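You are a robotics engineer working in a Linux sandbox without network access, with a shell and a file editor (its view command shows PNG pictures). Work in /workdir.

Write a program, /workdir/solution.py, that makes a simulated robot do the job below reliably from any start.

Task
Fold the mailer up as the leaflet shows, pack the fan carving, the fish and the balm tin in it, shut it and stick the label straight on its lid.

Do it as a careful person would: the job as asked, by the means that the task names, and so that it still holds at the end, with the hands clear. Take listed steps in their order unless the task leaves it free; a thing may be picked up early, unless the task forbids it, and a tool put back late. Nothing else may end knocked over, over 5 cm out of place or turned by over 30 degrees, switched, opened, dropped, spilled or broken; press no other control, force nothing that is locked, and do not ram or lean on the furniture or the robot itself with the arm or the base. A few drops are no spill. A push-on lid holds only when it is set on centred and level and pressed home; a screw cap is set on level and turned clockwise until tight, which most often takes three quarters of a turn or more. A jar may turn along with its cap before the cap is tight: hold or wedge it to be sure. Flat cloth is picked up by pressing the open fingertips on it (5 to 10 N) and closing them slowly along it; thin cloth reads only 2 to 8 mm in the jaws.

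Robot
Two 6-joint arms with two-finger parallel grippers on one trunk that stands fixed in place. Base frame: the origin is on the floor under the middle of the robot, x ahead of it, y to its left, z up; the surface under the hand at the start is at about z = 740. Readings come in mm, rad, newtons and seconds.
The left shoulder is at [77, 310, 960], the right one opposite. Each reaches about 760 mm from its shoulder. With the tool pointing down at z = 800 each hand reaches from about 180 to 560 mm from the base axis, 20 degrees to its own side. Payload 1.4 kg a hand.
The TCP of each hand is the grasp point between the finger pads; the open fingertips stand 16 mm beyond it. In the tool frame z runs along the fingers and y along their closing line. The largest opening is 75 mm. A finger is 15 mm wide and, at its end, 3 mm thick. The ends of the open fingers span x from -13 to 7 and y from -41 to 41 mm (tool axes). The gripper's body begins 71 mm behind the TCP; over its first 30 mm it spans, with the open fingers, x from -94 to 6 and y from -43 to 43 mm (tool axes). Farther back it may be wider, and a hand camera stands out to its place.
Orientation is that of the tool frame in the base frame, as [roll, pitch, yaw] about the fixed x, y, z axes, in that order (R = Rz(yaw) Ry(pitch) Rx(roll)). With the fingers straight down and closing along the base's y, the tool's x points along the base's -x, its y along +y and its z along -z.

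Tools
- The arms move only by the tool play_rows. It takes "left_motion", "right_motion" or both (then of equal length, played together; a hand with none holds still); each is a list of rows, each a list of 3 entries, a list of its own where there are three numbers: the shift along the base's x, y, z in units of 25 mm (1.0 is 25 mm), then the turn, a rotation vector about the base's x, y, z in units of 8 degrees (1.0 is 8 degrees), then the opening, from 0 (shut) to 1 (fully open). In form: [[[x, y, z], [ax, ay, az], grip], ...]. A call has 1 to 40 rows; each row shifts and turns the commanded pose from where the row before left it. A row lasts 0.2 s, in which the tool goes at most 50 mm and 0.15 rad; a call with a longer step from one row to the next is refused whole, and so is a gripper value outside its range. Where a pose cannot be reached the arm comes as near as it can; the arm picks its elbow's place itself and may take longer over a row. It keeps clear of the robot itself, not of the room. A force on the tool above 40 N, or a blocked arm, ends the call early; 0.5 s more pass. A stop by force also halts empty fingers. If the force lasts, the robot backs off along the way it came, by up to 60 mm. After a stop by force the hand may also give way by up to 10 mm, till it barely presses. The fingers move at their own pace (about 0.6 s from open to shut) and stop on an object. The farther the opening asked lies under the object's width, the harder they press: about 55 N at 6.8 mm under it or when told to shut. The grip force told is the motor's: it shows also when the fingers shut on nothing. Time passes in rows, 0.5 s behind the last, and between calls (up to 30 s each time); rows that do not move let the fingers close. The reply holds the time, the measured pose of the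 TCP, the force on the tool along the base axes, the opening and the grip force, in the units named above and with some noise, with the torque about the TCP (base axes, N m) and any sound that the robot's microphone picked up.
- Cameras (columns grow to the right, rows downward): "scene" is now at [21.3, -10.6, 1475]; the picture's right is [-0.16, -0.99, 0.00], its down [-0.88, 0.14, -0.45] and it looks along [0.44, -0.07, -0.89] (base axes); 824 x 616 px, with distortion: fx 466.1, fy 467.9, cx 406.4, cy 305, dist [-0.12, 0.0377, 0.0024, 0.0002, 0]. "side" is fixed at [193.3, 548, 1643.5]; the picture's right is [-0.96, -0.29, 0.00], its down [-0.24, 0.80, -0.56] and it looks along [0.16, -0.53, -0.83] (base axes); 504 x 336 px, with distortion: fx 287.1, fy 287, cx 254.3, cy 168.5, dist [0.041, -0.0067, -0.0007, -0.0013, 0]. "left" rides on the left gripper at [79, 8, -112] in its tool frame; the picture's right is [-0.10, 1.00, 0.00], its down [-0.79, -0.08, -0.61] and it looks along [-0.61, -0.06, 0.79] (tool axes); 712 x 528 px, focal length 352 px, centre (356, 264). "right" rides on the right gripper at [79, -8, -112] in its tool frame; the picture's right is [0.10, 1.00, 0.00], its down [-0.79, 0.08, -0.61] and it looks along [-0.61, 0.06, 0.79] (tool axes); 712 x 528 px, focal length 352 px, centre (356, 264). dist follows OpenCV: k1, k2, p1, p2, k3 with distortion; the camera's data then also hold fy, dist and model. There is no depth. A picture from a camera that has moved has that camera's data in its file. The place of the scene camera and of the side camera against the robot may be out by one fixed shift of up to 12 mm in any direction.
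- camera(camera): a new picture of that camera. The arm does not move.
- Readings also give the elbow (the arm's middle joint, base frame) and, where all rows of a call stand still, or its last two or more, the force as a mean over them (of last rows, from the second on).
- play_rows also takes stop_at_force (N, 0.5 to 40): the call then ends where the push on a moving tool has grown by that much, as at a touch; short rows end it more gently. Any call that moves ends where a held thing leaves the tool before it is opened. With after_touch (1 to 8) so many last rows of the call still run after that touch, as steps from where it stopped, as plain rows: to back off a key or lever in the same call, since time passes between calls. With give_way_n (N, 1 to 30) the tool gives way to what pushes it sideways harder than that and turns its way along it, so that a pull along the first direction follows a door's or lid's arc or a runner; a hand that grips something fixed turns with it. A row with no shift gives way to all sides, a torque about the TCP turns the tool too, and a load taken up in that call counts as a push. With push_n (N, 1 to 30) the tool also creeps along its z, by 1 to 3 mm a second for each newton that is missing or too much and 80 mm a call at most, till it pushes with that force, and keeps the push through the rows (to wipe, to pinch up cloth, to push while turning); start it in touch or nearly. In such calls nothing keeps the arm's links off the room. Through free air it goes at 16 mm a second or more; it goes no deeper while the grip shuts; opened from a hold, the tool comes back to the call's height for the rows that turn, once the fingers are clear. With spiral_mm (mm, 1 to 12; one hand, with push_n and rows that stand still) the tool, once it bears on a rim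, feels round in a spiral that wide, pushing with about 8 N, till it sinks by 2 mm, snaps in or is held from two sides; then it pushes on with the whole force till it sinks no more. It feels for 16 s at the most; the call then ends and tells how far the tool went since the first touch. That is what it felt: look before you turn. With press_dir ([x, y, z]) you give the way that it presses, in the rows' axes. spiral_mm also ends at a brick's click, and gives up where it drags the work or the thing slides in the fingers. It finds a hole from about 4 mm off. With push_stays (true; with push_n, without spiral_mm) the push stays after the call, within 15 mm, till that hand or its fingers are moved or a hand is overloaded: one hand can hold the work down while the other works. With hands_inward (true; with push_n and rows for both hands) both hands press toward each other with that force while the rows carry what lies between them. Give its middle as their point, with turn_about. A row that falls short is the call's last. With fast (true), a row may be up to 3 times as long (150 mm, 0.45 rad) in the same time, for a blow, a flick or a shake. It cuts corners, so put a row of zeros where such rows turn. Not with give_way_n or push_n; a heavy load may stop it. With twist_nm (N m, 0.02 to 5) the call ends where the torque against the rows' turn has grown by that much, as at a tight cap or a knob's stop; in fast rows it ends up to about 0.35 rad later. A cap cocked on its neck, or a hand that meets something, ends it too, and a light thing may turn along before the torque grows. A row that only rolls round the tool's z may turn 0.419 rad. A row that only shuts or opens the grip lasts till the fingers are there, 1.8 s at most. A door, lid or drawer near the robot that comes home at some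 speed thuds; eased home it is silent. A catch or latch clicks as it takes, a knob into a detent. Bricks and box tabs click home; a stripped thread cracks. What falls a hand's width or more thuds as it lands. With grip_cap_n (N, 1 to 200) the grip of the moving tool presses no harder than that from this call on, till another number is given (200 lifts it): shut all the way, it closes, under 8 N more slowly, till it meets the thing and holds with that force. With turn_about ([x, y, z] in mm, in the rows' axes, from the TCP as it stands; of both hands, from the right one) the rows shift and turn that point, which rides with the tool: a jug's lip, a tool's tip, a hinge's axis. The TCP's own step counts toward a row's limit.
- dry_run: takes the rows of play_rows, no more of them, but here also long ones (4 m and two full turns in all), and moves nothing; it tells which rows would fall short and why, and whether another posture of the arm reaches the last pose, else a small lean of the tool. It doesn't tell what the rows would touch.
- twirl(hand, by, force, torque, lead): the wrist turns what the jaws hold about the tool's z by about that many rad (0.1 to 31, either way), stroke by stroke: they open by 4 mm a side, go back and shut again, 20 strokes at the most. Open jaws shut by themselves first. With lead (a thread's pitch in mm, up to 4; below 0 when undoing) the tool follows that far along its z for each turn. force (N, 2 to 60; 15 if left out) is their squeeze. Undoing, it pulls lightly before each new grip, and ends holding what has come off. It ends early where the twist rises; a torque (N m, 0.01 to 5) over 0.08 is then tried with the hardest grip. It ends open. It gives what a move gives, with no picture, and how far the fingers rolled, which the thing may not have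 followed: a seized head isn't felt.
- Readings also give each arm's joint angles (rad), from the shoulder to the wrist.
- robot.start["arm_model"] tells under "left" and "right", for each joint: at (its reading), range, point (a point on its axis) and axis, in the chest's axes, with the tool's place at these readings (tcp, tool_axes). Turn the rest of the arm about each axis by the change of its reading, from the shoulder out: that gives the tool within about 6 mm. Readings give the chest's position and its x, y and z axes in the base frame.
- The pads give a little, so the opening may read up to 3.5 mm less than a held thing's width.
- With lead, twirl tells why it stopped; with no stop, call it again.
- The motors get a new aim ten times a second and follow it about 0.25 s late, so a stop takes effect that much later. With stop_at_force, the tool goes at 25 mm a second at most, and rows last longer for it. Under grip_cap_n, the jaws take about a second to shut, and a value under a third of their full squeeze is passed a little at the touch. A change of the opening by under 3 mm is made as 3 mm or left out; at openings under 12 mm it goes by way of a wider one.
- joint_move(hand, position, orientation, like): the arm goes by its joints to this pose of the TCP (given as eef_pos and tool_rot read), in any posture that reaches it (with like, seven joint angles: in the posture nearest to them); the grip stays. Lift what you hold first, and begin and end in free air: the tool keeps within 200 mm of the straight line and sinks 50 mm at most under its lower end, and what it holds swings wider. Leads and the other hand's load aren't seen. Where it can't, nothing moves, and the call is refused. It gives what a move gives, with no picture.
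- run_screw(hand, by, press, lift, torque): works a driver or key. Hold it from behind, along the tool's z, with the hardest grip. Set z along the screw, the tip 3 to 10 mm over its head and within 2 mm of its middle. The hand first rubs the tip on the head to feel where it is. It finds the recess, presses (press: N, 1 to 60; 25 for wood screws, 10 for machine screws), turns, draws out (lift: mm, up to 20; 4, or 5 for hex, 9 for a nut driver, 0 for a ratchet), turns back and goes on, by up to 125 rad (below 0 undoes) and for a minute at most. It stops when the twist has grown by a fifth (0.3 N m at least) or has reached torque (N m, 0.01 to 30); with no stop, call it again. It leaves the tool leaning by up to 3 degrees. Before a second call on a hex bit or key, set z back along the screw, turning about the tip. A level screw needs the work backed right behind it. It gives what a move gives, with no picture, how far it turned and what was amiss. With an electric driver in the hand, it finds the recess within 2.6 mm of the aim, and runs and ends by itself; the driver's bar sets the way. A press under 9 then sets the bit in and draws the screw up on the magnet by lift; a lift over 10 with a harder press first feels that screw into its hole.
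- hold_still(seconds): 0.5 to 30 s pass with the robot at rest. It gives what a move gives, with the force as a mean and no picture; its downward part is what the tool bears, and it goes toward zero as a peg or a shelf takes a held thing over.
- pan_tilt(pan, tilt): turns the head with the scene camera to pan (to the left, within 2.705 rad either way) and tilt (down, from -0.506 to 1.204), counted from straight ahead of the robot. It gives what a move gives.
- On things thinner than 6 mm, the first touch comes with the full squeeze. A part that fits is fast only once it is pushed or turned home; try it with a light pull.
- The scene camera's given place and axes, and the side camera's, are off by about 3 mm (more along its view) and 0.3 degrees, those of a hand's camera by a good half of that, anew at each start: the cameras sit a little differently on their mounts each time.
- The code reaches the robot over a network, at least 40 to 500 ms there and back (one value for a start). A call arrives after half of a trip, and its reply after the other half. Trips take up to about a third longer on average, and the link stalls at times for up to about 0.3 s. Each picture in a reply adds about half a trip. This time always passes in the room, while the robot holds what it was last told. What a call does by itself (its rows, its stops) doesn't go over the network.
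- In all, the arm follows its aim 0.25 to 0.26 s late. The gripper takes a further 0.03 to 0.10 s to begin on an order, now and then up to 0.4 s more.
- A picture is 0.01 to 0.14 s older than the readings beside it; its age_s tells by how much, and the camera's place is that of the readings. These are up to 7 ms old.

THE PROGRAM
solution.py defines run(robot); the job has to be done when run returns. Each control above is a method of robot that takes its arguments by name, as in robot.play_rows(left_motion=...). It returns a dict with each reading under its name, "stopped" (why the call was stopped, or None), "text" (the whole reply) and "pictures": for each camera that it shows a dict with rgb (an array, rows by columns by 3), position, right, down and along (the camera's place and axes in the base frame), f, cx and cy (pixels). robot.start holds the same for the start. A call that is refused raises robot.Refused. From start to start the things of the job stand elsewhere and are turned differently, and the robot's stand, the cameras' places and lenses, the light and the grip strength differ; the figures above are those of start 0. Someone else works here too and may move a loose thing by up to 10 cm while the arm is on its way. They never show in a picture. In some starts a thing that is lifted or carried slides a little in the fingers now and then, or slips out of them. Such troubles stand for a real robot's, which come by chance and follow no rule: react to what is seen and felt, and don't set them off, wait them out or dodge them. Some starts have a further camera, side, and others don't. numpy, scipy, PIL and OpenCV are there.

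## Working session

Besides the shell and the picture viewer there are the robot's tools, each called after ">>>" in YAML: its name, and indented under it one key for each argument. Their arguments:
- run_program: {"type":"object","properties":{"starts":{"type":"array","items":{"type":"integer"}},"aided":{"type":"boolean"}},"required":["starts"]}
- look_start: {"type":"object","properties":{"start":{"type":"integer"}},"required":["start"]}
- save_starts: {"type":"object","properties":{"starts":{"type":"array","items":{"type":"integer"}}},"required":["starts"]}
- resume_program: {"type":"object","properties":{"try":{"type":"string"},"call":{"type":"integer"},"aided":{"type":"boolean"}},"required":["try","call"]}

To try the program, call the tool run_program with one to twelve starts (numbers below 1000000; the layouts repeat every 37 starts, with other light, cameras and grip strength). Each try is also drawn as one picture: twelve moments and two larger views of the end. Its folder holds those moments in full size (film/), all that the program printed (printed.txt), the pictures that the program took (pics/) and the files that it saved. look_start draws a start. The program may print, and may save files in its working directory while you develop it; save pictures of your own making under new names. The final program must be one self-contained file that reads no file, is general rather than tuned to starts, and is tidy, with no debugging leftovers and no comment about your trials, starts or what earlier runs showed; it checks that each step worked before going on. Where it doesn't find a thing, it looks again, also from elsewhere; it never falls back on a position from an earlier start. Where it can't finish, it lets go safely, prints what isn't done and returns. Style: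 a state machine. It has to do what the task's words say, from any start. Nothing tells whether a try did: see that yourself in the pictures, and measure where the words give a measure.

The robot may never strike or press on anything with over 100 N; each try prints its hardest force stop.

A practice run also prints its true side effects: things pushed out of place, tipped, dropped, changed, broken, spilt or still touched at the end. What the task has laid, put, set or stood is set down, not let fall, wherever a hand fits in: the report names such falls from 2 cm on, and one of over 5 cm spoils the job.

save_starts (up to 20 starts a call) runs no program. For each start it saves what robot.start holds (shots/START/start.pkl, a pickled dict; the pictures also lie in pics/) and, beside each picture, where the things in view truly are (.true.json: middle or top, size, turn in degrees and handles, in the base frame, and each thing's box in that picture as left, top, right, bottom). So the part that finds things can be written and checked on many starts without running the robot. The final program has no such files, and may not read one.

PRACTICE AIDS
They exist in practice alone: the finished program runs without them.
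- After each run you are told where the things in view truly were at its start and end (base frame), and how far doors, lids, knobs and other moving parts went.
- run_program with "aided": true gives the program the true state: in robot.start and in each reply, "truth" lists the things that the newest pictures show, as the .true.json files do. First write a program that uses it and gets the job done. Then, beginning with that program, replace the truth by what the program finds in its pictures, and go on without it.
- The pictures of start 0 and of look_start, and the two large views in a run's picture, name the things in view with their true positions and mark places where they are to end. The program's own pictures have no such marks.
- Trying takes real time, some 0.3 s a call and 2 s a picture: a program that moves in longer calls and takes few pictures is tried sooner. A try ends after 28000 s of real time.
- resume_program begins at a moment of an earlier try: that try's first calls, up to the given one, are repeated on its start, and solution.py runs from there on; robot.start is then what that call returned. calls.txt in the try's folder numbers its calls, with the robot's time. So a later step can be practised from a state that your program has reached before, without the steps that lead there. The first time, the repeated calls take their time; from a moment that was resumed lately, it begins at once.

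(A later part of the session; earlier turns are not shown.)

```bash
cd /workdir && cat src/f_moves.py
```

```text
# ---------------------------------------------------------------- folding moves

HALF_DEPTH = 61.5
WALL = 73.0
EAR_HINGE, EAR = 95.0, 57.5
SIDE_HINGE, SIDE_EDGE, ROLL_HINGE, TAB = 98.2, 250.0, 175.0, 3.0
NO_PUSH = (0, 0, 0)


def press_down(hand, force=22, against=(0, 0), height=CARD):
    """Set the fingertips on what lies under them and leave them pressing."""
    hand.sweep([dict(z=height + 9), dict(z=height - 1, speed=4), dict(push=(0, 0, 3 - force)),
                dict(push=(*against, 3 - force))])


def touch_down(hand, height=0.0):
    """Lower the working point till it stays behind its command; give the height at which it rests."""
    hand.sweep([dict(z=height + 14), dict(z=height + 7, speed=4)])
    lag = hand.miss()[2]
    for depth in np.arange(1, 9, 1.3):
        hand.go(z=height - lag - depth, speed=3)
        if hand.miss()[2] > lag + 1.2:
            return hand.where()[2]
    raise Failed('nothing was felt under the fingers')


def on_arc(key, hinge, angle, radius, height=CARD / 2, force=0.0, lead=0.0, **rest):
    """The stance on a flap that is folded up by an angle, pushing toward its hinge and leading round it."""
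    away, up = np.sign(hinge) * np.array([key == 'u', key == 'w', 0]), np.array([0, 0, 1])
    push = -(force * cos(angle) + lead * sin(angle)) * away + (lead * cos(angle) - force * sin(angle)) * up
    return {key: hinge + np.sign(hinge) * radius * cos(angle), 'z': height + radius * sin(angle), 'push': push, **rest}


def feel_edge(hand, edge):
    """Slide a fingertip along the table till it stops at a flap's edge; give that edge and the table's height."""
    hand.go(w=edge + 7, z=20, push=NO_PUSH)
    table = touch_down(hand)
    hand.go(w=edge, z=hand.stance['z'] - 0.8, push=(0, -14, 0), speed=1)
    while hand.where()[2] < table + 0.8 and hand.stance['z'] < table + 4:
        hand.go(z=hand.stance['z'] + 0.9, settle=1)
    show(hand, 'edge, table %.1f' % table)
    return np.clip(hand.where()[1], edge - 5, edge + 4), table


def lift_by_edge(hand, hinge, edge, angle, force=16):
    """Raise a flat flap by the friction of a fingertip against its edge, and let it spring back."""
    edge, table = feel_edge(hand, edge)
    hand.sweep([dict(w=edge, push=(0, -force, 0)), dict(z=table + 7, speed=1)]
               + [on_arc('w', hinge, a, edge - hinge, table + 1.5, force + 2, speed=3 + a / 6)
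                  for a in np.r_[8, np.linspace(13, angle, 9)]])
    show(hand, 'lifted')
    hand.sweep([on_arc('w', hinge, angle - 6, edge - hinge + 12, table)], speed=8)
    return table


def start_side(hand, box, force):
    """Bend a side's inner wall up so far that a finger gets under it."""
    hand.fly(box, u=-30, w=SIDE_EDGE, z=70, roll=4, gap=70, finger=OUTER)
    hand.go(u=next((u for u in range(-44, 0, 8) if hand.reaches(u=u - 4, z=-12)), 0), z=45)
    lift_by_edge(hand, ROLL_HINGE, SIDE_EDGE + TAB * (hand.stance['u'] < -10), 85, force)


def crease_ear(hand, box, u):
    """Fold an ear over on its flat wall, so far that it springs back to upright."""
    hand.fly(box, u=u, w=160, z=80, roll=4, pitch=-14 * (u < 0), gap=60, finger=OUTER)
    table = lift_by_edge(hand, EAR_HINGE, EAR_HINGE + EAR, 68)
    hand.sweep([dict(w=160, z=50, roll=15, gap=30), dict(w=158, z=table + 4, roll=22),
                dict(w=140, z=table + 6, speed=8), dict(w=128, z=16, speed=8), dict(w=112, z=28, speed=8),
                dict(w=95, z=38, speed=8)])
    show(hand, 'ear90')
    hand.sweep([on_arc('w', EAR_HINGE, a, 41, roll=25, gap=20) for a in (115, 140, 158, 172)], speed=10, settle=8)
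    show(hand, 'ear165')
    hand.sweep([on_arc('w', EAR_HINGE, a, 44) for a in (130, 100, 75)] + [dict(z=90, w=130, roll=10)], speed=16)


def on_back_ear(wall, pitch, up=37, out=30, floor=0):
    """The stance on a back ear, so far up its wall and out from it; wall and floor slope by these angles."""
    height = 2 * HALF_DEPTH * sin(floor) + up * sin(wall) + out * cos(wall)
    return dict(u=HALF_DEPTH * (2 * cos(floor) - 1) + up * cos(wall) - out * sin(wall),
                z=height + CARD / 2 - FINGERTIP_HALF_WIDTH * abs(sin(pitch)), pitch=pitch)


def grip_back_ear(hand, box, wall, pitch):
    hand.fly(box, w=EAR_HINGE + 3, gap=40, **on_back_ear(wall, pitch, up=60, out=90))
    hand.sweep([dict(speed=16, **on_back_ear(wall, pitch)), dict(w=EAR_HINGE)])
    hand.go(gap=0)
    show(hand, 'ear gripped')


def turn_back_wall(hand, start, end):
    """Take the back wall, by its gripped ear, from one pair of wall and floor slopes to another."""
    lean = hand.stance['pitch'] - start[0]
    hand.sweep([on_back_ear(wall, wall + lean, floor=floor) for wall, floor in np.linspace(start, end, 12)], settle=1)
    show(hand, 'wall turned')


def pin_front_ear(hand, heading):
    """Lower the fingers that hold the back ear over the front ear. Tells whether that went in between them."""
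    hand.sweep([dict(heading=heading, w=EAR_HINGE + 30 * sin(heading), **on_back_ear(70, 32))]
               + [on_back_ear(wall, wall - 42) for wall in (80, 90)] + [dict(push=(-3, 0, -10))], speed=12, settle=1)
    height, force = hand.miss()[2], hand.force[2]
    show(hand, 'pin 48')
    for pitch in 52, 55, 57, 59, 61, 63:
        hand.go(settle=1, **on_back_ear(90, pitch))
        show(hand, 'pin %d' % pitch)
        if hand.miss()[2] - height + (hand.force[2] - force) / 4 > 3:
            break
    return pitch > 56


def leave_back_ear(hand, wall):
    hand.go(gap=35, push=NO_PUSH)
    hand.go(**on_back_ear(wall, max(wall - 40, 0), up=70, out=75))


def raise_front_wall(hand, rest):
    """Take the front wall's raised edge on a pad, push the wall upright and pinch it."""
    depth = WALL * sin(rest) - 13

    def by_edge(angle):
        return on_arc('u', -HALF_DEPTH, angle, WALL, CARD / 2 - depth + np.interp(angle, (rest, 60), (0, 4)),
                      3 * cos(angle), (angle - rest) / 15, gap=np.interp(angle, (40, 85), (74, 20)), roll=0)

    hand.sweep([dict(u=-138, gap=74, finger=INNER, speed=25), dict(z=22, speed=14)]
               + [by_edge(a) for a in np.linspace(rest, 90, 9)], speed=8)
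    show(hand, 'front90')
    hand.sweep([dict(u=-HALF_DEPTH + 2, finger=MIDDLE, gap=12), dict(z=40, roll=-1, push=NO_PUSH)], speed=8)
    hand.go(gap=0)
    show(hand, 'front pinched')


def on_inner_wall(outer, bend, radius=45, off=3, **rest):
    """The stance on a side's inner wall when the outer wall slopes and the inner is bent by these angles."""
    slopes = np.array([outer, outer + bend / 2, outer + bend, outer + bend - 90])
    lengths = np.array([WALL, 6.9, radius, off])
    return dict(w=SIDE_HINGE + lengths @ cos(slopes), z=CARD / 2 + lengths @ sin(slopes), **rest)


def lift_side(hand, box):
    """Pinch a side's bent inner wall and draw the outer wall up by it, so that it stays half raised."""
    hand.fly(box, u=-15, w=275, z=110, roll=35, pitch=12, gap=50)
    hand.sweep([dict(w=222, z=34), on_inner_wall(0, 55, 52, 0, gap=14), dict(gap=0)], speed=16)
    show(hand, 'pinched')
    hand.sweep([on_inner_wall(outer, 90 - roll - outer, 52, 0, roll=roll, pitch=12 + outer / 5)
                for outer, roll in np.linspace((10, 29), (78, -12), 8)], speed=16)
    show(hand, 'lifted')
    hand.go(gap=40)
    hand.sweep([dict(w=125, z=165), dict(w=222, z=140, roll=30, gap=0)])
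    show(hand, 'let go')


def roll_side(hand, u=5, pitch=42):
    """Lead a half raised side over the ears and take it between the fingers."""
    hand.sweep([dict(w=225, z=110, u=u, pitch=pitch, finger=INNER, speed=20), dict(w=215, z=72, speed=20),
                on_inner_wall(37, 38, 42), on_inner_wall(55, 50), on_inner_wall(75, 62),
                on_inner_wall(90, 70), on_inner_wall(87, 84, 52, roll=5), dict(gap=74)], speed=12)
    show(hand, 'over')
    arc = [on_inner_wall(89, bend, 52, roll=3) for bend in (100, 112, 125, 140, 155)]
    hand.sweep([dict(stance, gap=outside - stance['w']) for stance, outside in zip(arc, (116, 116, 114, 106, 102))],
               speed=8)
    show(hand, 'straddled')


def lock_side(hand):
    """Squeeze a straddled side shut, then press its tabs home with the palm. Tells whether they clicked."""
    hand.clicks = 0
    hand.sweep([dict(finger=MIDDLE, w=101 - gap / 2, gap=gap, roll=0, z=25) for gap in (28, 22)])
    for _ in range(4):
        hand.go(w=EAR_HINGE, gap=0, settle=3)
        show(hand, 'squeezed')
        if hand.gap < 9.8:
            break
        hand.go(gap=hand.gap + 4)
    hand.sweep([dict(gap=0)], settle=2, grip_cap_n=2)
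    hand.sweep([dict(z=18, push=(0, 0, -force)) for force in (0, 5, 10, 15, 20)], settle=4)
    for force in np.arange(23.5, 48, 3.5):
        show(hand, 'pressed')
        if hand.clicks or hand.force[2] > 35:
            break
        hand.go(push=(0, 0, -force), settle=2)
    hand.go(push=(0, 0, -12))
    hand.sweep([dict(gap=24)], settle=3, grip_cap_n=200)
    show(hand, 'opened')
    hand.go(z=40, push=NO_PUSH)
    return hand.clicks > 0


def drag(hands, box, goal):
    """Slide the flat blank to a goal under the fingertips of both hands."""
    for hand in hands:
        hand.fly(box, u=0, w=135, z=45, gap=30)
        touch_down(hand, CARD)
        hand.go(push=(0, 0, -10))
        spot = hand.mirror * [0, 135, 0]
        way = (goal.world(spot) - box.world(spot)) @ goal.axes * hand.mirror
        hand.stance['push'] = way * 7 / max(np.linalg.norm(way), 8) - [0, 0, 10]
    hands[0].carry(goal, both=True)
    for _ in range(2):
        show(hands[0], 'drag')
        show(hands[1], 'drag')
        for hand in hands:
            hand.stance['push'] = hand.stance['push'] - np.clip(hand.miss() * [0.7, 0.7, 0], -6, 6)
        hands[0].carry(goal, both=True)
    for hand in hands:
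        u, w, _ = hand.where()
        hand.go(u=u, w=w, push=(0, 0, -6))
    for hand in hands:
        hand.sweep([dict(push=NO_PUSH), dict(z=10), dict(z=60)])
```

```bash
cd /workdir && cat src/g_lid.py src/g_pack.py src/h_job.py dev/p1.py dev/debug.py mk.py
```

```text
# ---------------------------------------------------------------- moves for the lid

LID, TUCK, WING_HINGE = 119.8, 67.6, 87.3
RIM = WALL + CARD / 2


def hold_side(hand, box):
    """Take a locked side between the fingers and hold the box down by it."""
    hand.fly(box, u=-25, w=EAR_HINGE, z=115, pitch=18, gap=34)
    hand.go(z=42, speed=16)
    hand.go(gap=0)
    hand.go(push=(0, 0, -10))
    show(hand, 'holding')


def leave_side(hand):
    hand.go(gap=26, push=NO_PUSH)
    hand.sweep([dict(z=100, u=-35), dict(z=125, u=-50, w=190)])


def fold_wing(hand, box, back):
    """Sweep a wing round with one finger till it lies on the upright lid, and squeeze the two."""
    def on_wing(angle, radius=42):
        u = back - radius * sin(angle) + np.interp(angle, (0, 90), (8, 1.5)) * cos(angle)
        behind = back + np.interp(angle, (0, 90, 140), (14, 12, 2))
        return dict(u=u, w=WING_HINGE + radius * cos(angle) + 1.5 * sin(angle), gap=behind - u)

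    hand.fly(box, u=0, w=210, z=150, heading=90, pitch=72, finger=INNER, gap=6)
    hand.sweep([dict(u=back + 25, w=175, z=131), dict(w=WING_HINGE + 42)])
    for angles in (0, 25, 50), (70, 90), (110, 130), (150, 165):
        hand.sweep([on_wing(angle) for angle in angles], speed=10)
        show(hand, 'wing %d' % angles[-1])
    hand.go(u=back - 1, finger=MIDDLE, gap=0, settle=3)
    show(hand, 'wing squeezed')


def leave_wing(hand):
    hand.sweep([dict(u=hand.stance['u'] - 18, gap=50), dict(w=85, u=hand.stance['u'] - 28, gap=74), dict(w=130), dict(w=190, z=170)], speed=14)
    show(hand, 'wing left')


def on_lid(lid, radius):
    """The place (u, z) on the lid's outer face, so far from its hinge, when it is shut by an angle."""
    return np.array([HALF_DEPTH, RIM]) + radius * np.array([-sin(lid), cos(lid)]) + CARD / 2 * np.array([cos(lid), sin(lid)])


def on_tuck(lid, tuck, radius):
    """The place (u, z) on the tuck flap's outer face, so far from its hinge."""
    return on_lid(lid, LID) - on_lid(lid, 0) + on_lid(lid + tuck, radius)


def at(place, **rest):
    return dict(u=place[0], z=place[1], **rest)


def astride(lid, tuck, down_lid=45, down_tuck=45, **rest):
    """The stance with the inner fingertip on the tuck flap and the outer one on the lid."""
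    front = on_tuck(lid, tuck, down_tuck)
    du, dz = on_lid(lid, LID - down_lid) - front
    return at(front, finger=INNER, gap=np.hypot(du, dz), roll=-np.degrees(np.arctan2(dz, du)), **rest)


def start_tuck(hand, box):
    """Pinch the upright tuck flap, bend it forward, and press it on down with the upper finger."""
    hand.fly(box, u=40, w=170, z=280, heading=90, pitch=50, gap=50)
    hand.sweep([dict(u=HALF_DEPTH + 2, w=110, z=280), dict(w=15, z=RIM + LID + 38, pitch=42)], speed=20)
    hand.go(gap=0)
    show(hand, 'tuck pinched')
    hand.sweep([at(on_tuck(0, angle, 40), roll=-angle, push=(0, 0, -10)) for angle in range(0, 71, 10)])
    show(hand, 'tuck bent')
    hand.sweep([dict(finger=OUTER, gap=40, push=(0, 0, -6))] + [at(on_tuck(0, angle, 40), roll=-60) for angle in (85, 100, 116)], speed=6, settle=10)
    show(hand, 'tuck pressed')
    hand.sweep([at(on_tuck(0, 85, 40)), at(on_tuck(0, 55, 42)), at(on_tuck(0, 55, 90), w=40)], speed=12)
    show(hand, 'tuck left')


def fold_tuck(hand):
    hand.sweep([at(on_tuck(0, 30, 80), finger=INNER, gap=12, w=20, roll=-40), at(on_tuck(0, 35, 56), w=5, roll=0, gap=40)], speed=16)
    for angles in (55, 70), (90, 100), (110,):
        arc = [on_tuck(0, angle, 50) for angle in angles]
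        hand.sweep([at(place, gap=HALF_DEPTH + 5 - place[0], push=(0, 0, -5)) for place in arc], speed=8)
        show(hand, 'tuck %d' % angles[-1])


def shut_lid(hand):
    for lids in (0, 15), (30, 42), (52, 58):
        hand.sweep([astride(lid, 114, np.interp(lid, (0, 35, 66), (20, 40, 40)), 48, push=(0, 0, np.interp(lid, (15, 42), (-8, -4))))
                    for lid in lids], speed=8)
        show(hand, 'lid %d' % lids[-1])
    for lid, gap, roll in (62, 54, -15), (70, 66, 0), (80, 70, 5), (90, 70, 5):
        hand.sweep([at(on_lid(lid, LID - 40), finger=OUTER, gap=gap, roll=roll)], speed=8)
        show(hand, 'lid %d' % lid)
    for force in 10, 15, 20:
        hand.go(push=(0, 0, -force), settle=2)
        show(hand, 'pressed')


def hold_lid(hand, box):
    """Pinch the upright lid across the hinge of a flat wing, and hold the box down by it."""
    hand.fly(box, u=20, w=210, z=165, heading=90, pitch=70, gap=50)
    hand.sweep([dict(u=HALF_DEPTH + 2, w=175), dict(w=70, z=150)], speed=20)
    hand.go(gap=0)
    hand.go(push=(0, 0, -8))
    show(hand, 'lid held')


def overfold_tuck(hand):
    hand.sweep([at(place, gap=HALF_DEPTH + 5 - place[0]) for place in (on_tuck(0, 120, 50), on_tuck(0, 130, 50))], speed=8, settle=5)
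    show(hand, 'tuck 130')
    hand.sweep([at(place, gap=HALF_DEPTH + 9 - place[0], push=NO_PUSH) for place in (on_tuck(0, angle, 52) for angle in (110, 90, 65))]
               + [dict(z=260, w=60, gap=30), dict(w=190, z=240, pitch=60)], speed=14)
    show(hand, 'tuck left')


# ---------------------------------------------------------------- moves for the goods

TRAY = 9.0
GOODS = {'fan carving': dict(width=54, place=dict(u=4, w=-41, pitch=31, roll=7)),
         'fish': dict(width=35, place=dict(u=4, w=11, pitch=31)),
         'balm tin': dict(width=49, place=dict(u=1, w=55, heading=90, pitch=8, roll=-6))}


def pick(hand, spot, width, ground, **lean):
    """Take a thing that lies at a frame across its width, and lift it a little."""
    hand.refer(spot)
    hand.sweep([dict(u=0, w=0, z=ground + 30, **lean), dict(z=ground + 2.5, speed=8)], settle=1)
    show(hand, 'round it')
    hand.sweep([dict(gap=0)], settle=4, grip_cap_n=25)
    show(hand, 'gripped')
    hand.go(z=ground + 32, speed=10)
    show(hand, 'lifted')


def lay(hand, box, place):
    """Carry the held thing over the wall, set it on the floor of the box and let go."""
    hand.refer(box)
    hand.sweep([{'heading': 0, **place, 'u': -5, 'w': 230}, dict(w=170, z=RIM + 15), dict(w=place['w'])])
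    show(hand, 'above')
    hand.go(**place)
    hand.sweep([dict(z=CARD + 12), dict(z=CARD + 2, speed=4), dict(push=(0, 0, -2))], speed=16)
    show(hand, 'down')
    hand.sweep([dict(gap=hand.gap + 9, push=NO_PUSH)], settle=2, grip_cap_n=200)
    show(hand, 'open')
    hand.sweep([dict(z=30, speed=8), dict(z=RIM + 25)])
    show(hand, 'out')


# ---------------------------------------------------------------- moves for the label

FEEDER = 75.0
LID_TOP = RIM + CARD / 2
LABEL_PLACE = 0, -20


def take_label(hand, label):
    """Pinch the label's free end and peel it off its feeder."""
    hand.refer(label)
    hand.sweep([dict(u=-54, w=0, z=80, heading=90, roll=-62, gap=16, speed=14), dict(u=-34, z=76)], speed=6)
    show(hand, 'round label')
    hand.sweep([dict(u=-33, z=79, gap=8), dict(u=-32, z=82, gap=0)], settle=2)
    show(hand, 'pinched')
    hand.sweep([dict(u=-32, z=90), dict(u=-28, z=110), dict(u=-24, z=135), dict(z=170, speed=12)], speed=5)
    show(hand, 'peeled')


def lay_label(hand, spot):
    """Bring the label's far end down on the lid, then its held end."""
    hand.refer(spot)
    hand.sweep([dict(u=-15, w=0, z=127, heading=90, speed=12), dict(u=-24, z=110), dict(u=-29, z=95), dict(u=-31, z=84)], speed=6)
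    show(hand, 'laid')


def free_label(hand):
    """Open the fingers and draw the lower one out from under the label."""
    hand.go(finger=INNER, gap=14, settle=3)
    hand.sweep([dict(u=-46, z=84, roll=-55), dict(u=-64, z=86), dict(u=-70, z=130, speed=16)], speed=3)
    show(hand, 'freed')

# ---------------------------------------------------------------- the job

SURVEY = [dict(u=10, w=60, z=130, heading=20, pitch=-10), dict(u=20, w=110, z=110, heading=85),
          dict(u=10, w=70, z=70, heading=100, roll=-20), dict(u=30, w=120, z=80, heading=65, pitch=20),
          dict(u=20, w=110, z=90, heading=40, roll=25), dict(u=10, w=90, z=80, roll=35),
          dict(u=30, w=50, z=70, pitch=15), dict(u=10, w=0, z=70, heading=-30, roll=-10, pitch=-15)]


class Job:
    """The states of the job. Each does one step, checks it, and names the state that follows."""

    def __init__(self, robot):
        self.robot = robot
        self.left, self.right = self.hands = [Hand(robot, name, robot.start) for name in ('left', 'right')]
        self.left.other, self.right.other = self.right, self.left
        self.box = None
        self.scene_pose = None

    def scene(self):
        view = View(self.robot.camera(camera='scene')['pictures']['scene'])
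        if self.scene_pose:
            view.place, view.axes = self.scene_pose
        return view

    def park(self):
        for hand in self.hands:
            hand.park()

    def find_blank(self):
        """Find the blank, and take the scene camera's sight of it as the measure of all places."""
        self.park()
        for pan, tilt in (-0.1, 1.08), (-0.4, 1.0), (0.3, 1.0):
            self.robot.pan_tilt(pan=pan, tilt=tilt)
            view = self.scene()
            self.box = search_blank(view, Frame(350, 400 * pan), 240, 60, cell=3.0)
            place = view.place
            if len(settle_view(view, self.box, (8, 4, 3), [30, 30, 8, 0.3, 0.3, 5])[0]) > 110:
                self.scene_pose = view.place, view.axes
                return
        raise Failed('the blank is not in sight')

    def locate_blank(self):
        view = self.scene()
        rough = search_blank(view, self.box, 130, 40, cell=3.0)
        if len(settle_view(view, rough, (8, 4, 3), [30, 30, 0, 0, 0, 5])[0]) < 80:
            raise Failed('the blank is not in sight')
        place, axes = self.scene_pose
        back = axes @ view.axes.T
        self.box = Frame(*(place + back @ (rough.origin - view.place))[:2], rough.yaw + turn_of(back)[2])

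    def survey(self, hand):
        """Learn an arm's errors from its camera's pictures of the blank."""
        sightings, before = [], self.box
        square = Frame(np.clip(self.box.x, 310, 380), self.box.y)
        for stance in SURVEY:
            hand.fly(square, **stance)
            view = hand.look()
            hide_shut_fingers(view, hand.side)
            carry_view(view, search_blank(view, self.box, 60, 12, blur=2), self.box)
            if len(settle_view(view, self.box, (15, 8, 4, 3), [30, 30, 30, 8, 8, 8])[0]) > 40:
                sightings.append((view, view.place, view.axes))
                misses = fit_arm(hand, sightings)
        hand.chain.tip = FINGERTIP + np.median([see_fingertips(view) for view, _, _ in sightings], 0)
        hand.fly(self.box, u=0, w=80, z=50, gap=8)
        hand.chain.tip[2] += touch_down(hand, CARD) - CARD + 0.5
        hand.sweep([dict(z=20), dict(z=160, w=100)])
        hand.park()
        self.locate_blank()
        note('survey', len(sightings), misses, hand.chain.offsets, hand.chain.shift, hand.chain.tip, self.box.origin - before.origin)
        if len(sightings) < 5 or np.sort(misses)[4] > 5 or np.linalg.norm(self.box.origin - before.origin) > 2:
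            raise Failed(f'the {hand.name} arm is not calibrated')

def surveyed(job,L,R):
    job.find_blank();t=raw_true();job.dbg=[(f.x,f.y,f.yaw) for f in (t,job.box)];set_world(job)
    for H in job.hands: job.survey(H)
def dragged(job,L,R):
    goal=Frame(np.clip(job.box.x,303,345),job.box.y+5,0)
    for k in range(4):
        b=loc(job,'drag',())
        if abs(b.yaw)<5 and np.linalg.norm(b.origin-goal.origin)<15: break
        drag(job.hands,b,goal);err(job,goal);note(L.chain.tip,R.chain.tip)
def need(low,*names):
    a=true_angles();v=sum(a.get(n,0) for n in names)
    if v<low and all(n in true_angles(SPY.now) for n in names): raise Failed(f'{names} only {v}')
def ear(job,W,u,n):
    for k in range(3):
        crease_ear(W,job.box,u);loc(job,'started'+n,(W.name,))
        if true_angles()[W.name+n]>75: return
    raise Failed(n)
def ears(job,L,R):
    for H,W in ((L,R),(R,L)):
        b=job.box;W.fly(b,u=0,w=200,z=110)
        H.fly(b,u=-15,w=48,z=90,heading=85,pitch=30,gap=74);press_down(H,20,(0,-4))
        b=loc(job,'held',())
        for f in 15,18,12,15:
            start_side(W,b,f);W.go(z=105,w=205,u=-20)
            b=loc(job,'started %d'%f,(W.name,))
            try: need(22,W.name+' inner',W.name+' top');break
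            except Failed: pass
        else: raise Failed('side')
        ear(job,W,-84,' front ear')
        W.go(w=170,z=105,u=0,pitch=0);H.sweep([dict(push=NO_PUSH),dict(z=20),dict(u=45)]);press_down(H,20,(0,-4))
        b=loc(job,'moved',())
        ear(job,W,88,' back ear')
        H.sweep([dict(push=NO_PUSH),dict(z=90),dict(w=120)])
    R.go(w=180,z=130,heading=20,pitch=0)
def relay(job,L,R):
    b=loc(job,'ears',())
    grip_back_ear(L,b,0,6)
    turn_back_wall(L,(0,0),(20,2))
    L.carry(Frame(max(b.x,345),b.y+5,0))
    turn_back_wall(L,(20,2),(42,1))
    grip_back_ear(R,loc(job,'relay',()),41,3);leave_back_ear(L,40);L.go(w=170,u=0,z=150,pitch=10)
    R.carry(Frame(374,b.y+10,0))
def pinched(job,L,R):
    L.fly(loc(job,'carried',()),u=-102,w=60,z=100,heading=90,pitch=16,gap=30);press_down(L,12)
    turn_back_wall(R,(41,1),(88,68));turn_back_wall(R,(88,68),(58,30))
    L.sweep([dict(push=NO_PUSH),dict(z=55)])
    turn_back_wall(R,(58,30),(45,0))
    R.go(push=(-2,0,-8))
    L.frame=loc(job,'tilted',('left',))
    raise_front_wall(L,28)
def pinned(job,L,R):
    R.frame=loc(job,'front up',());R.go(push=NO_PUSH)
    turn_back_wall(R,(45,0),(70,0))
    for h in -1,-3.5,1.5,-1:
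        if pin_front_ear(R,h):
            L.go(gap=24,settle=2);loc(job,'pin test',('left',))
            if true_angles()['front']>85: break
            L.go(gap=0)
        R.sweep([dict(push=NO_PUSH,**on_back_ear(88,46)),on_back_ear(70,32)],speed=12)
    else: raise Failed('pin')
    L.go(gap=40);L.sweep([dict(z=110),dict(w=150,z=130,gap=0)]);show(R)
def lifted(job,L,R): lift_side(L,loc(job,'pinned',()))
def locked(job,L,R):
    L.frame=loc(job,'lifted',());need(20,'left outer');roll_side(L);assert lock_side(L)
    L.go(z=110,pitch=30)
def swapped(job,L,R):
    b=loc(job,'locked',());hold_side(L,b)
    R.go(gap=16,push=NO_PUSH);R.sweep([dict(z=85,u=20,pitch=42),dict(w=200,z=150,pitch=12,u=-15)])
    L.go(push=NO_PUSH);L.carry(Frame(350,b.y+70,0));L.go(push=(0,0,-10))
def lifted2(job,L,R): lift_side(R,loc(job,'swapped',()))
def locked2(job,L,R):
    R.frame=loc(job,'lifted2',());need(22,'right outer');roll_side(R);assert lock_side(R)
    R.go(z=110,pitch=30);R.go(u=-50,w=190,z=125,pitch=18)
    b=loc(job,'locked2',())
    L.go(push=NO_PUSH);L.carry(Frame(350,max(b.y-70,-110),0));leave_side(L);R.park()
def packed(job,L,R):
    L.park()
    for n,g in GOODS.items():
        b=loc(job,'pack',())
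        p=g['place'];s=true_thing(job,n)
        L.fly(s,u=0,w=25,z=80,heading=90,pitch=p['pitch'],roll=p.get('roll',0),gap=min(g['width']+24,74));loc(job,'over '+n);thing(n)
        pick(L,true_thing(job,n),g['width'],TRAY);thing(n)
        lay(L,b,p);thing(n)
        L.sweep([dict(u=-8),dict(w=250)])
def placed(job,L,R):
    b=loc(job,'packed',());hold_side(L,b);L.go(push=NO_PUSH);L.carry(Frame(352,np.clip(b.y+40,-45,20),0));leave_side(L)
def tucked(job,L,R):
    hold_lid(L,loc(job,'placed',()));start_tuck(R,loc(job,'lid held',()))
    R.frame=loc(job,'tuck started',());fold_tuck(R);overfold_tuck(R)
def wings(job,L,R):
    fold_wing(R,loc(job,'tucked',()),62);R.go(push=(0,0,-8))
    L.go(gap=30,push=NO_PUSH);L.go(w=190,z=165)
    fold_wing(L,loc(job,'wing',()),62)
    leave_wing(L);R.go(push=NO_PUSH);leave_wing(R)
def shut(job,L,R):
    R.frame=loc(job,'wings',());R.go(z=265,pitch=42,gap=12,w=160);fold_tuck(R)
    shut_lid(R);R.go(push=NO_PUSH);R.go(z=130,speed=8);show(R);R.go(w=150);L.go(pitch=30,u=0);R.park()
def peeled(job,L,R):
    loc(job,'shut',())
    R.fly(true_thing(job,'label'),u=-70,w=0,z=120,heading=90,roll=-55,gap=16);loc(job,'label',('right',));thing('label')
    take_label(R,true_thing(job,'label'));thing('label')
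def stuck(job,L,R):
    s=job.box.moved(*LABEL_PLACE,0)
    R.fly(s,u=-15,w=0,z=165,heading=90,roll=-60);s=loc(job,'label held',('right',)).moved(*LABEL_PLACE,0);thing('label')
    lay_label(R,s);thing('label')
    L.fly(s,u=20,w=80,z=150,heading=90,pitch=30,gap=8);L.go(w=0,z=100);press_down(L,14,height=LID_TOP)
    free_label(R);thing('label');R.go(w=120,z=160,u=-30);R.park()
    L.sweep([dict(push=NO_PUSH),dict(z=100)]);thing('label')
    for u,w,g in ((0,0,66),(0,-18,70),(0,18,70),(0,0,24)):
        L.go(u=u,w=w,gap=g);press_down(L,12,height=LID_TOP);L.sweep([dict(push=NO_PUSH),dict(z=92)])
    L.go(z=150,w=100);L.park();loc(job,'end');thing('label');note('END',job.box.local(true_thing(job,'label').origin),true_thing(job,'label').yaw-job.box.yaw)
def experiment(job): pipeline(job,[surveyed,dragged,ears,relay,pinched,pinned,lifted,locked,swapped,lifted2,locked2,packed,placed,tucked,wings,shut,peeled,stuck])

# ======== development harness
import pickle, os, time, traceback, glob
np.set_printoptions(precision=1, suppress=True, linewidth=220)
_out=open('out.txt','w')
def note(*a): print(*[round(x,1) if isinstance(x,(float,np.floating)) else x for x in a],file=_out,flush=True)
SHORT={'front wall':'F','back wall':'B','lid':'L','outer wall':'o','wall top':'t','inner wall':'i','front ear':'fe','back ear':'be','lid wing':'w','tuck flap':'T'}
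def short(n):
    n=n[7:]
    for s in('left ','right '):
        if n.startswith(s): return s[0].upper()+SHORT.get(n[len(s):],n[len(s):])
    return SHORT.get(n,n)
class Spy:
    def __init__(s,r,n=0): s._r=r; s.n=n; s.start=r.start; s.Refused=r.Refused; s.T={}; s.now={}; s.clock=0; s.see(r.start); s.log=[]
    def see(s,rep):
        s.now={**({} if 'left_eef_pos' in rep else s.now),**{t['name']:t for t in rep.get('truth') or []}}; s.T.update(s.now); s.clock=rep.get('clock',s.clock)
    def __getattr__(s,k):
        f=getattr(s._r,k)
        def g(**kw):
            s.n+=1; rep=f(**kw); s.see(rep)
            if rep.get('stopped'): note('  STOP',s.n,rep['stopped'])
            snd={x:rep[x] for x in rep if 'sound' in x or 'heard' in x}
            if snd: note('  SOUND',s.n,snd)
            elif any(w in rep['text'] for w in ('click','thud','crack')): note('  TEXT',s.n,[l for l in rep['text'].split('\n') if any(w in l for w in ('click','thud','crack'))])
            if k=='camera':
                c=kw['camera'];p=rep['pictures'][c];cv2.imwrite(f'c{s.n:03d}_{c}.png',p['rgb'][:,:,::-1]);rep=dict(rep,cam=dict({x:v for x,v in p.items() if x!='rgb'},name=c))
            if k!='dry_run': s.log.append((s.n,k,{x:v for x,v in rep.items() if x!='pictures'}))
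            return rep
        return g
HIDE=[]
def angles(T): return ' '.join(f"{short(n)}={t['now']:.0f}" for n,t in sorted(T.items()) if 'now' in t and abs(t['now'])>0.5 and short(n) not in HIDE)
def hide_sides(): HIDE.extend(a+b for a in 'LR' for b in ('o','t','i','fe','be'))
def show(hand,tag=''):
    m=SPY.T.get('mailer',{})
    note(SPY.n,tag,hand.name[0],'t%.0f'%SPY.clock,'at',hand.where(),'miss',hand.miss(),'F',hand.force,'p%.0f'%np.degrees(np.arctan2(*(hand.chain.true_tcp(hand.joints)[1][[0,2],2]*[1,-1]))),'gap',hand.gap,'|',m.get('centre'),m.get('yaw'),m.get('tilt'),angles(SPY.now))
def snap(c='scene'):
    SPY.camera(camera=c); note(SPY.n,'pic',c,angles(SPY.now))
PIV={'mailer':(0,0),'mailer right outer wall':(0,-98.3),'mailer left outer wall':(0,98.3),'mailer back wall':(61.5,0),'mailer front wall':(-61.5,0)}
def raw_true():
    T=SPY.now if any(n in SPY.now for n in PIV) else {'mailer':SPY.T['mailer']}
    A=np.array([complex(*v) for n,v in PIV.items() if n in T]);B=np.array([complex(*T[n].get('pivot',T[n]['centre'])[:2]) for n in PIV if n in T])
    r=((B-B.mean())*np.conj(A-A.mean())).sum()+sum(3000*(np.exp(1j*np.radians(T[n]['yaw']+90)) if n=='mailer' else complex(*T[n]['axis'][:2])/(-1j*complex(*v)/abs(complex(*v)))) for n,v in PIV.items() if n in T);r/=abs(r);c=B.mean()-r*A.mean()
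    return Frame(c.real,c.imag,np.degrees(np.angle(r)))
def true_box(job):
    t=raw_true();a,b=[Frame(*f) for f in job.dbg]
    return Frame(*b.world(a.local(t.origin))[:2],t.yaw-a.yaw+b.yaw)
def save(job,tag):
    for o in (job,*job.hands): o.robot=None
    d=dict(job.__dict__);H=[{k:v for k,v in dict(h.__dict__,chain=h.chain.__dict__).items() if k!='other'} for h in job.hands]
    for k in('left','right','hands'):d.pop(k)
    enc=lambda d:{k:(('Frame',v.x,v.y,v.yaw) if isinstance(v,Frame) else v) for k,v in d.items()}
    pickle.dump((enc(d),[enc(h) for h in H]),open(f'state_{SPY.n}.pkl','wb'));note('== saved',SPY.n,tag,'t%.0f'%SPY.clock)
    for o in (job,*job.hands): o.robot=SPY
def load(job,blob):
    d,H=pickle.loads(blob)
    dec=lambda d:{k:(Frame(*v[1:]) if isinstance(v,tuple) and v and isinstance(v[0],str) and v[0]=='Frame' else v) for k,v in d.items()}
    job.__dict__.update(dec(d))
    for h,x in zip(job.hands,H): h.chain.__dict__.update(x.pop('chain'));h.__dict__.update(dec(x))
    for o in (job,*job.hands): o.robot=SPY
from scipy.spatial import cKDTree
def _hexa(a,b,n):
    (x0,x1,y0,y1,z0),(X0,X1,Y0,Y1,z1)=a,b
    g=np.stack(np.meshgrid(*[np.linspace(0,1,k) for k in n],indexing='ij'),-1).reshape(-1,3);g=g[((g==0)|(g==1)).any(1)];i,j,k=g.T
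    return np.c_[(x0+(x1-x0)*i)*(1-k)+(X0+(X1-X0)*i)*k,(y0+(y1-y0)*j)*(1-k)+(Y0+(Y1-Y0)*j)*k,z0+(z1-z0)*k]
_FING=_hexa((-9.5,5.5,0,3,16),(-90,5.5,0,22,-58),(12,2,16));_FING=np.r_[_FING,_hexa((-90,5.5,0,22,-58),(-90,5.5,0,22,-71),(10,3,2))]
_BODY=np.r_[_hexa((-94,6,-43,43,-71),(-94,6,-43,43,-88),(10,9,2)),[(-44+33*cos(a),33*sin(a),z) for a in range(0,360,30) for z in range(-90,-170,-15)]]
_BALL=unit(np.random.default_rng(0).normal(size=(60,3)))
def cloud(h,joints,gap):
    tcp,ax=h.chain.true_tcp(joints);f=_FING+[0,gap/2,0]
    cam=np.r_[_BALL[:30]*16+[79,8*h.side,-112],np.linspace([0,0,-112],[79,8*h.side,-112],8)]
    P,S=h.chain.links(joints+h.chain.offsets)[:2];P=P+h.chain.shift
    parts=dict(finger=np.r_[f,f*[1,-1,1]]@ax.T+tcp,body=_BODY@ax.T+tcp,cam=cam@ax.T+tcp,block=np.r_[_BALL*36+P[4]+S[4]*58,_BALL*30+P[4]*.6+P[3]*.4+S[4]*40],wrist=np.r_[_BALL*40+P[4],_BALL*42+P[3],_BALL*35+P[3]*.75+P[2]*.25])
    return np.concatenate(list(parts.values())),np.repeat(list(parts),[len(v) for v in parts.values()])
WORLD={}
def box_dist(P,fr,lo,hi):
    q=fr.local(P);d=np.maximum(lo-q,q-hi);return np.where(d.max(1)>0,np.linalg.norm(np.maximum(d,0),axis=1),d.max(1))
LONG={'front wall':'front','back wall':'back','outer wall':'outer','wall top':'top','inner wall':'inner','lid wing':'wing','tuck flap':'tuck','lid flap':'tuck'}
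def true_angles(T=None):
    A={}
    for n,t in (T or SPY.T).items():
        if 'now' in t:
            n=n[7:]
            for a,b in LONG.items(): n=n.replace(a,b)
            A[n]=t['now']
    return A
def _fill(o):
    o=np.array(o,np.float32);g=np.stack(np.meshgrid(*[np.linspace(a,b,int((b-a)/5)+2) for a,b in zip(o.min(0),o.max(0))]),-1).reshape(-1,2)
    g=np.r_[g[[cv2.pointPolygonTest(o,tuple(map(float,p)),True)>-0.1 for p in g]],o];return np.c_[g,g[:,0]*0]
_PAN={n:_fill(p[3]) for n,p in PANELS.items() if n!='floor'}
def card_cloud():
    ps=fold(true_box(JOB),true_angles());return np.concatenate([p@ps[n][0].T+ps[n][1] for n,p in _PAN.items()]),np.repeat(list(_PAN),[len(p) for p in _PAN.values()])
_play=Hand.play
def play(h,steps,other=(),**o):
    Q,qn=cloud(h.other,h.other.joints,h.other.gap);tree=cKDTree(Q);best={}
    if WORLD and 'mailer' in SPY.now: C,cn=card_cloud();ct=cKDTree(C)
    else: ct=None
    for k,(j,g,_) in enumerate(steps):
        P,pn=cloud(h,j,g);d,i=tree.query(P,distance_upper_bound=40);m=d.argmin()
        c={'hand':(d[m],k,pn[m],qn[min(i[m],len(qn)-1)])}
        for n,b in WORLD.items(): d=box_dist(P,*b);c[n]=(d.min(),k,pn[d.argmin()])
        d=np.where(pn!='finger',P[:,2]-TABLE,99);c['table']=(d.min(),k,pn[d.argmin()])
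        if ct: far=np.linalg.norm(P-P[np.r_[0,len(_FING)]].mean(0),axis=1)>np.hypot(62,g/2);d,i=ct.query(P[far],distance_upper_bound=20);m=d.argmin();c['card']=(d[m]+7,k,pn[far][m],cn[min(i[m],len(cn)-1)])
        for n,v in c.items(): best[n]=min(best.get(n,v),v)
    for n,v in best.items():
        if v[0]<(7.9 if n=="card" else 12) and not(other and n=='hand'): note('  NEAR',SPY.n+2,h.name,n,'%.0f'%v[0],'step %d/%d'%(v[1],len(steps)),*v[2:])
    _play(h,steps,other,**o)
Hand.play=play
def set_world(job):
    a,b=[Frame(*f) for f in job.dbg];T=job.__dict__.setdefault('things',THINGS)
    fr=lambda n:Frame(*b.world(a.local(T[n]['centre']))[:2],T[n]['yaw']+90)
    if 'label' in T: WORLD['feeder']=fr('label'),np.array([-20,-59,0]),np.array([100,59,75]);WORLD['label']=fr('label'),np.array([-45,-30,72]),np.array([45,30,76])
    if 'fish' in T: WORLD['tray']=fr('fish'),np.array([-125,-65,0]),np.array([125,65,9])
def run(robot):
    global SPY,JOB
    global START,THINGS
    START,RESUME_N,RESUME,THINGS=None,0,None,{}
    if RESUMES:
        st=robot.start if 'left_eef_pos' in robot.start else robot.hold_still(seconds=0.5)
        START,RESUME_N,RESUME,THINGS=min(RESUMES,key=lambda r:sum(np.linalg.norm(h['tcp']-st[h['name']+'_eef_pos']) for h in pickle.loads(r[2])[1]))
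        RESUME_N+=st is not robot.start
    SPY=Spy(robot,RESUME_N)
    if RESUMES: SPY.start=st;SPY.see(st)
    if 'left_eef_pos' not in SPY.start: SPY.start=SPY.hold_still(seconds=0.5)
    JOB=job=Job(SPY)
    if RESUME: load(job,RESUME);set_world(job)
    else: job.things=dict(SPY.T)
    try: experiment(job)
    except Exception: note('\n'.join(l[:150] for l in traceback.format_exc().split('\n') if '^^' not in l)[-700:]);snap()
    pickle.dump(SPY.log,open('log.pkl','wb'))
def err(job,b):
    t=true_box(job);note('   box err',b.local(t.origin)[:2],t.yaw-b.yaw)
def level(hand):
    hand.sweep([dict(z=12),dict(z=2,speed=3),dict(push=(0,0,-4))]);show(hand,'touch')
    hand.chain.tip[2]+=hand.where()[2]-CARD+0.7
def ang(n): return next((t['now'] for k,t in SPY.now.items() if 'now' in t and short(k)==n),np.nan)
def allang(): note([(short(n),t['now']) for n,t in SPY.now.items() if 'now' in t])
def pipeline(job,steps):
    names=[f.__name__ for f in steps];done=getattr(job,'done',None)
    for f in steps[names.index(done)+1 if done else 0:]:
        f(job,*job.hands);job.done=f.__name__;save(job,job.done)
def true_thing(job,n):
    a,b=[Frame(*f) for f in job.dbg];t=SPY.T[n];return Frame(*b.world(a.local(t['centre']))[:2],t['yaw']+90)
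def thing(n): t=SPY.now.get(n,{});note('   ',n,{k:v for k,v in t.items() if k not in('name','size','box')})

def loc(job,tag='',cams=('left','right')):
    n=SPY.n+1
    for c in ('scene',*[c for c in cams if not getattr(job,c).parked]): SPY.camera(camera=c)
    b=true_box(job);old=job.box;job.box=b
    note(n,'LOC',tag,'%.0f %.0f %.0f'%(b.x,b.y,b.yaw),'moved',old.local(b.origin)[:2],angles(SPY.now))
    SPY.log.append((n,'loc',dict(tag=tag,box=(b.x,b.y,b.yaw),old=(old.x,old.y,old.yaw),now=true_angles(SPY.now),all=true_angles(),truth=dict(SPY.T),fresh=list(SPY.now),dbg=job.dbg,scene_pose=job.scene_pose,
        hands=[dict(joints=h.joints,gap=h.gap,tcp=h.tcp,axes=h.axes,chain=pickle.loads(pickle.dumps(h.chain.__dict__))) for h in job.hands])))
    return b
#!/usr/bin/env python3
# mk.py experiment [run:start:call ...]
import sys,glob,json
s=''.join(open(f).read() for f in sorted(glob.glob('/workdir/src/*.py')))+open('/workdir/dev/debug.py').read()
s+='RESUMES=[\n'
for a in sys.argv[2:]:
    r,st,c=map(int,a.split(':'));f=f'/workdir/runs/{r:03d}_start{st}/state_{c}.pkl'
    tj=json.load(open(glob.glob(f'/workdir/shots/{st%37}/pics/*scene.true.json')[0]));tj=tj if isinstance(tj,list) else tj['things']
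    s+=f"({st},{c},{open(f,'rb').read()!r},{ {t['name']:t for t in tj if not t['name'].startswith('mailer')}!r}),\n"
s+=']\n'
for e in sys.argv[1].split('+'): s+=open(f'/workdir/dev/{e}.py').read()
compile(s,'s','exec');open('/workdir/solution.py','w').write(s)
```

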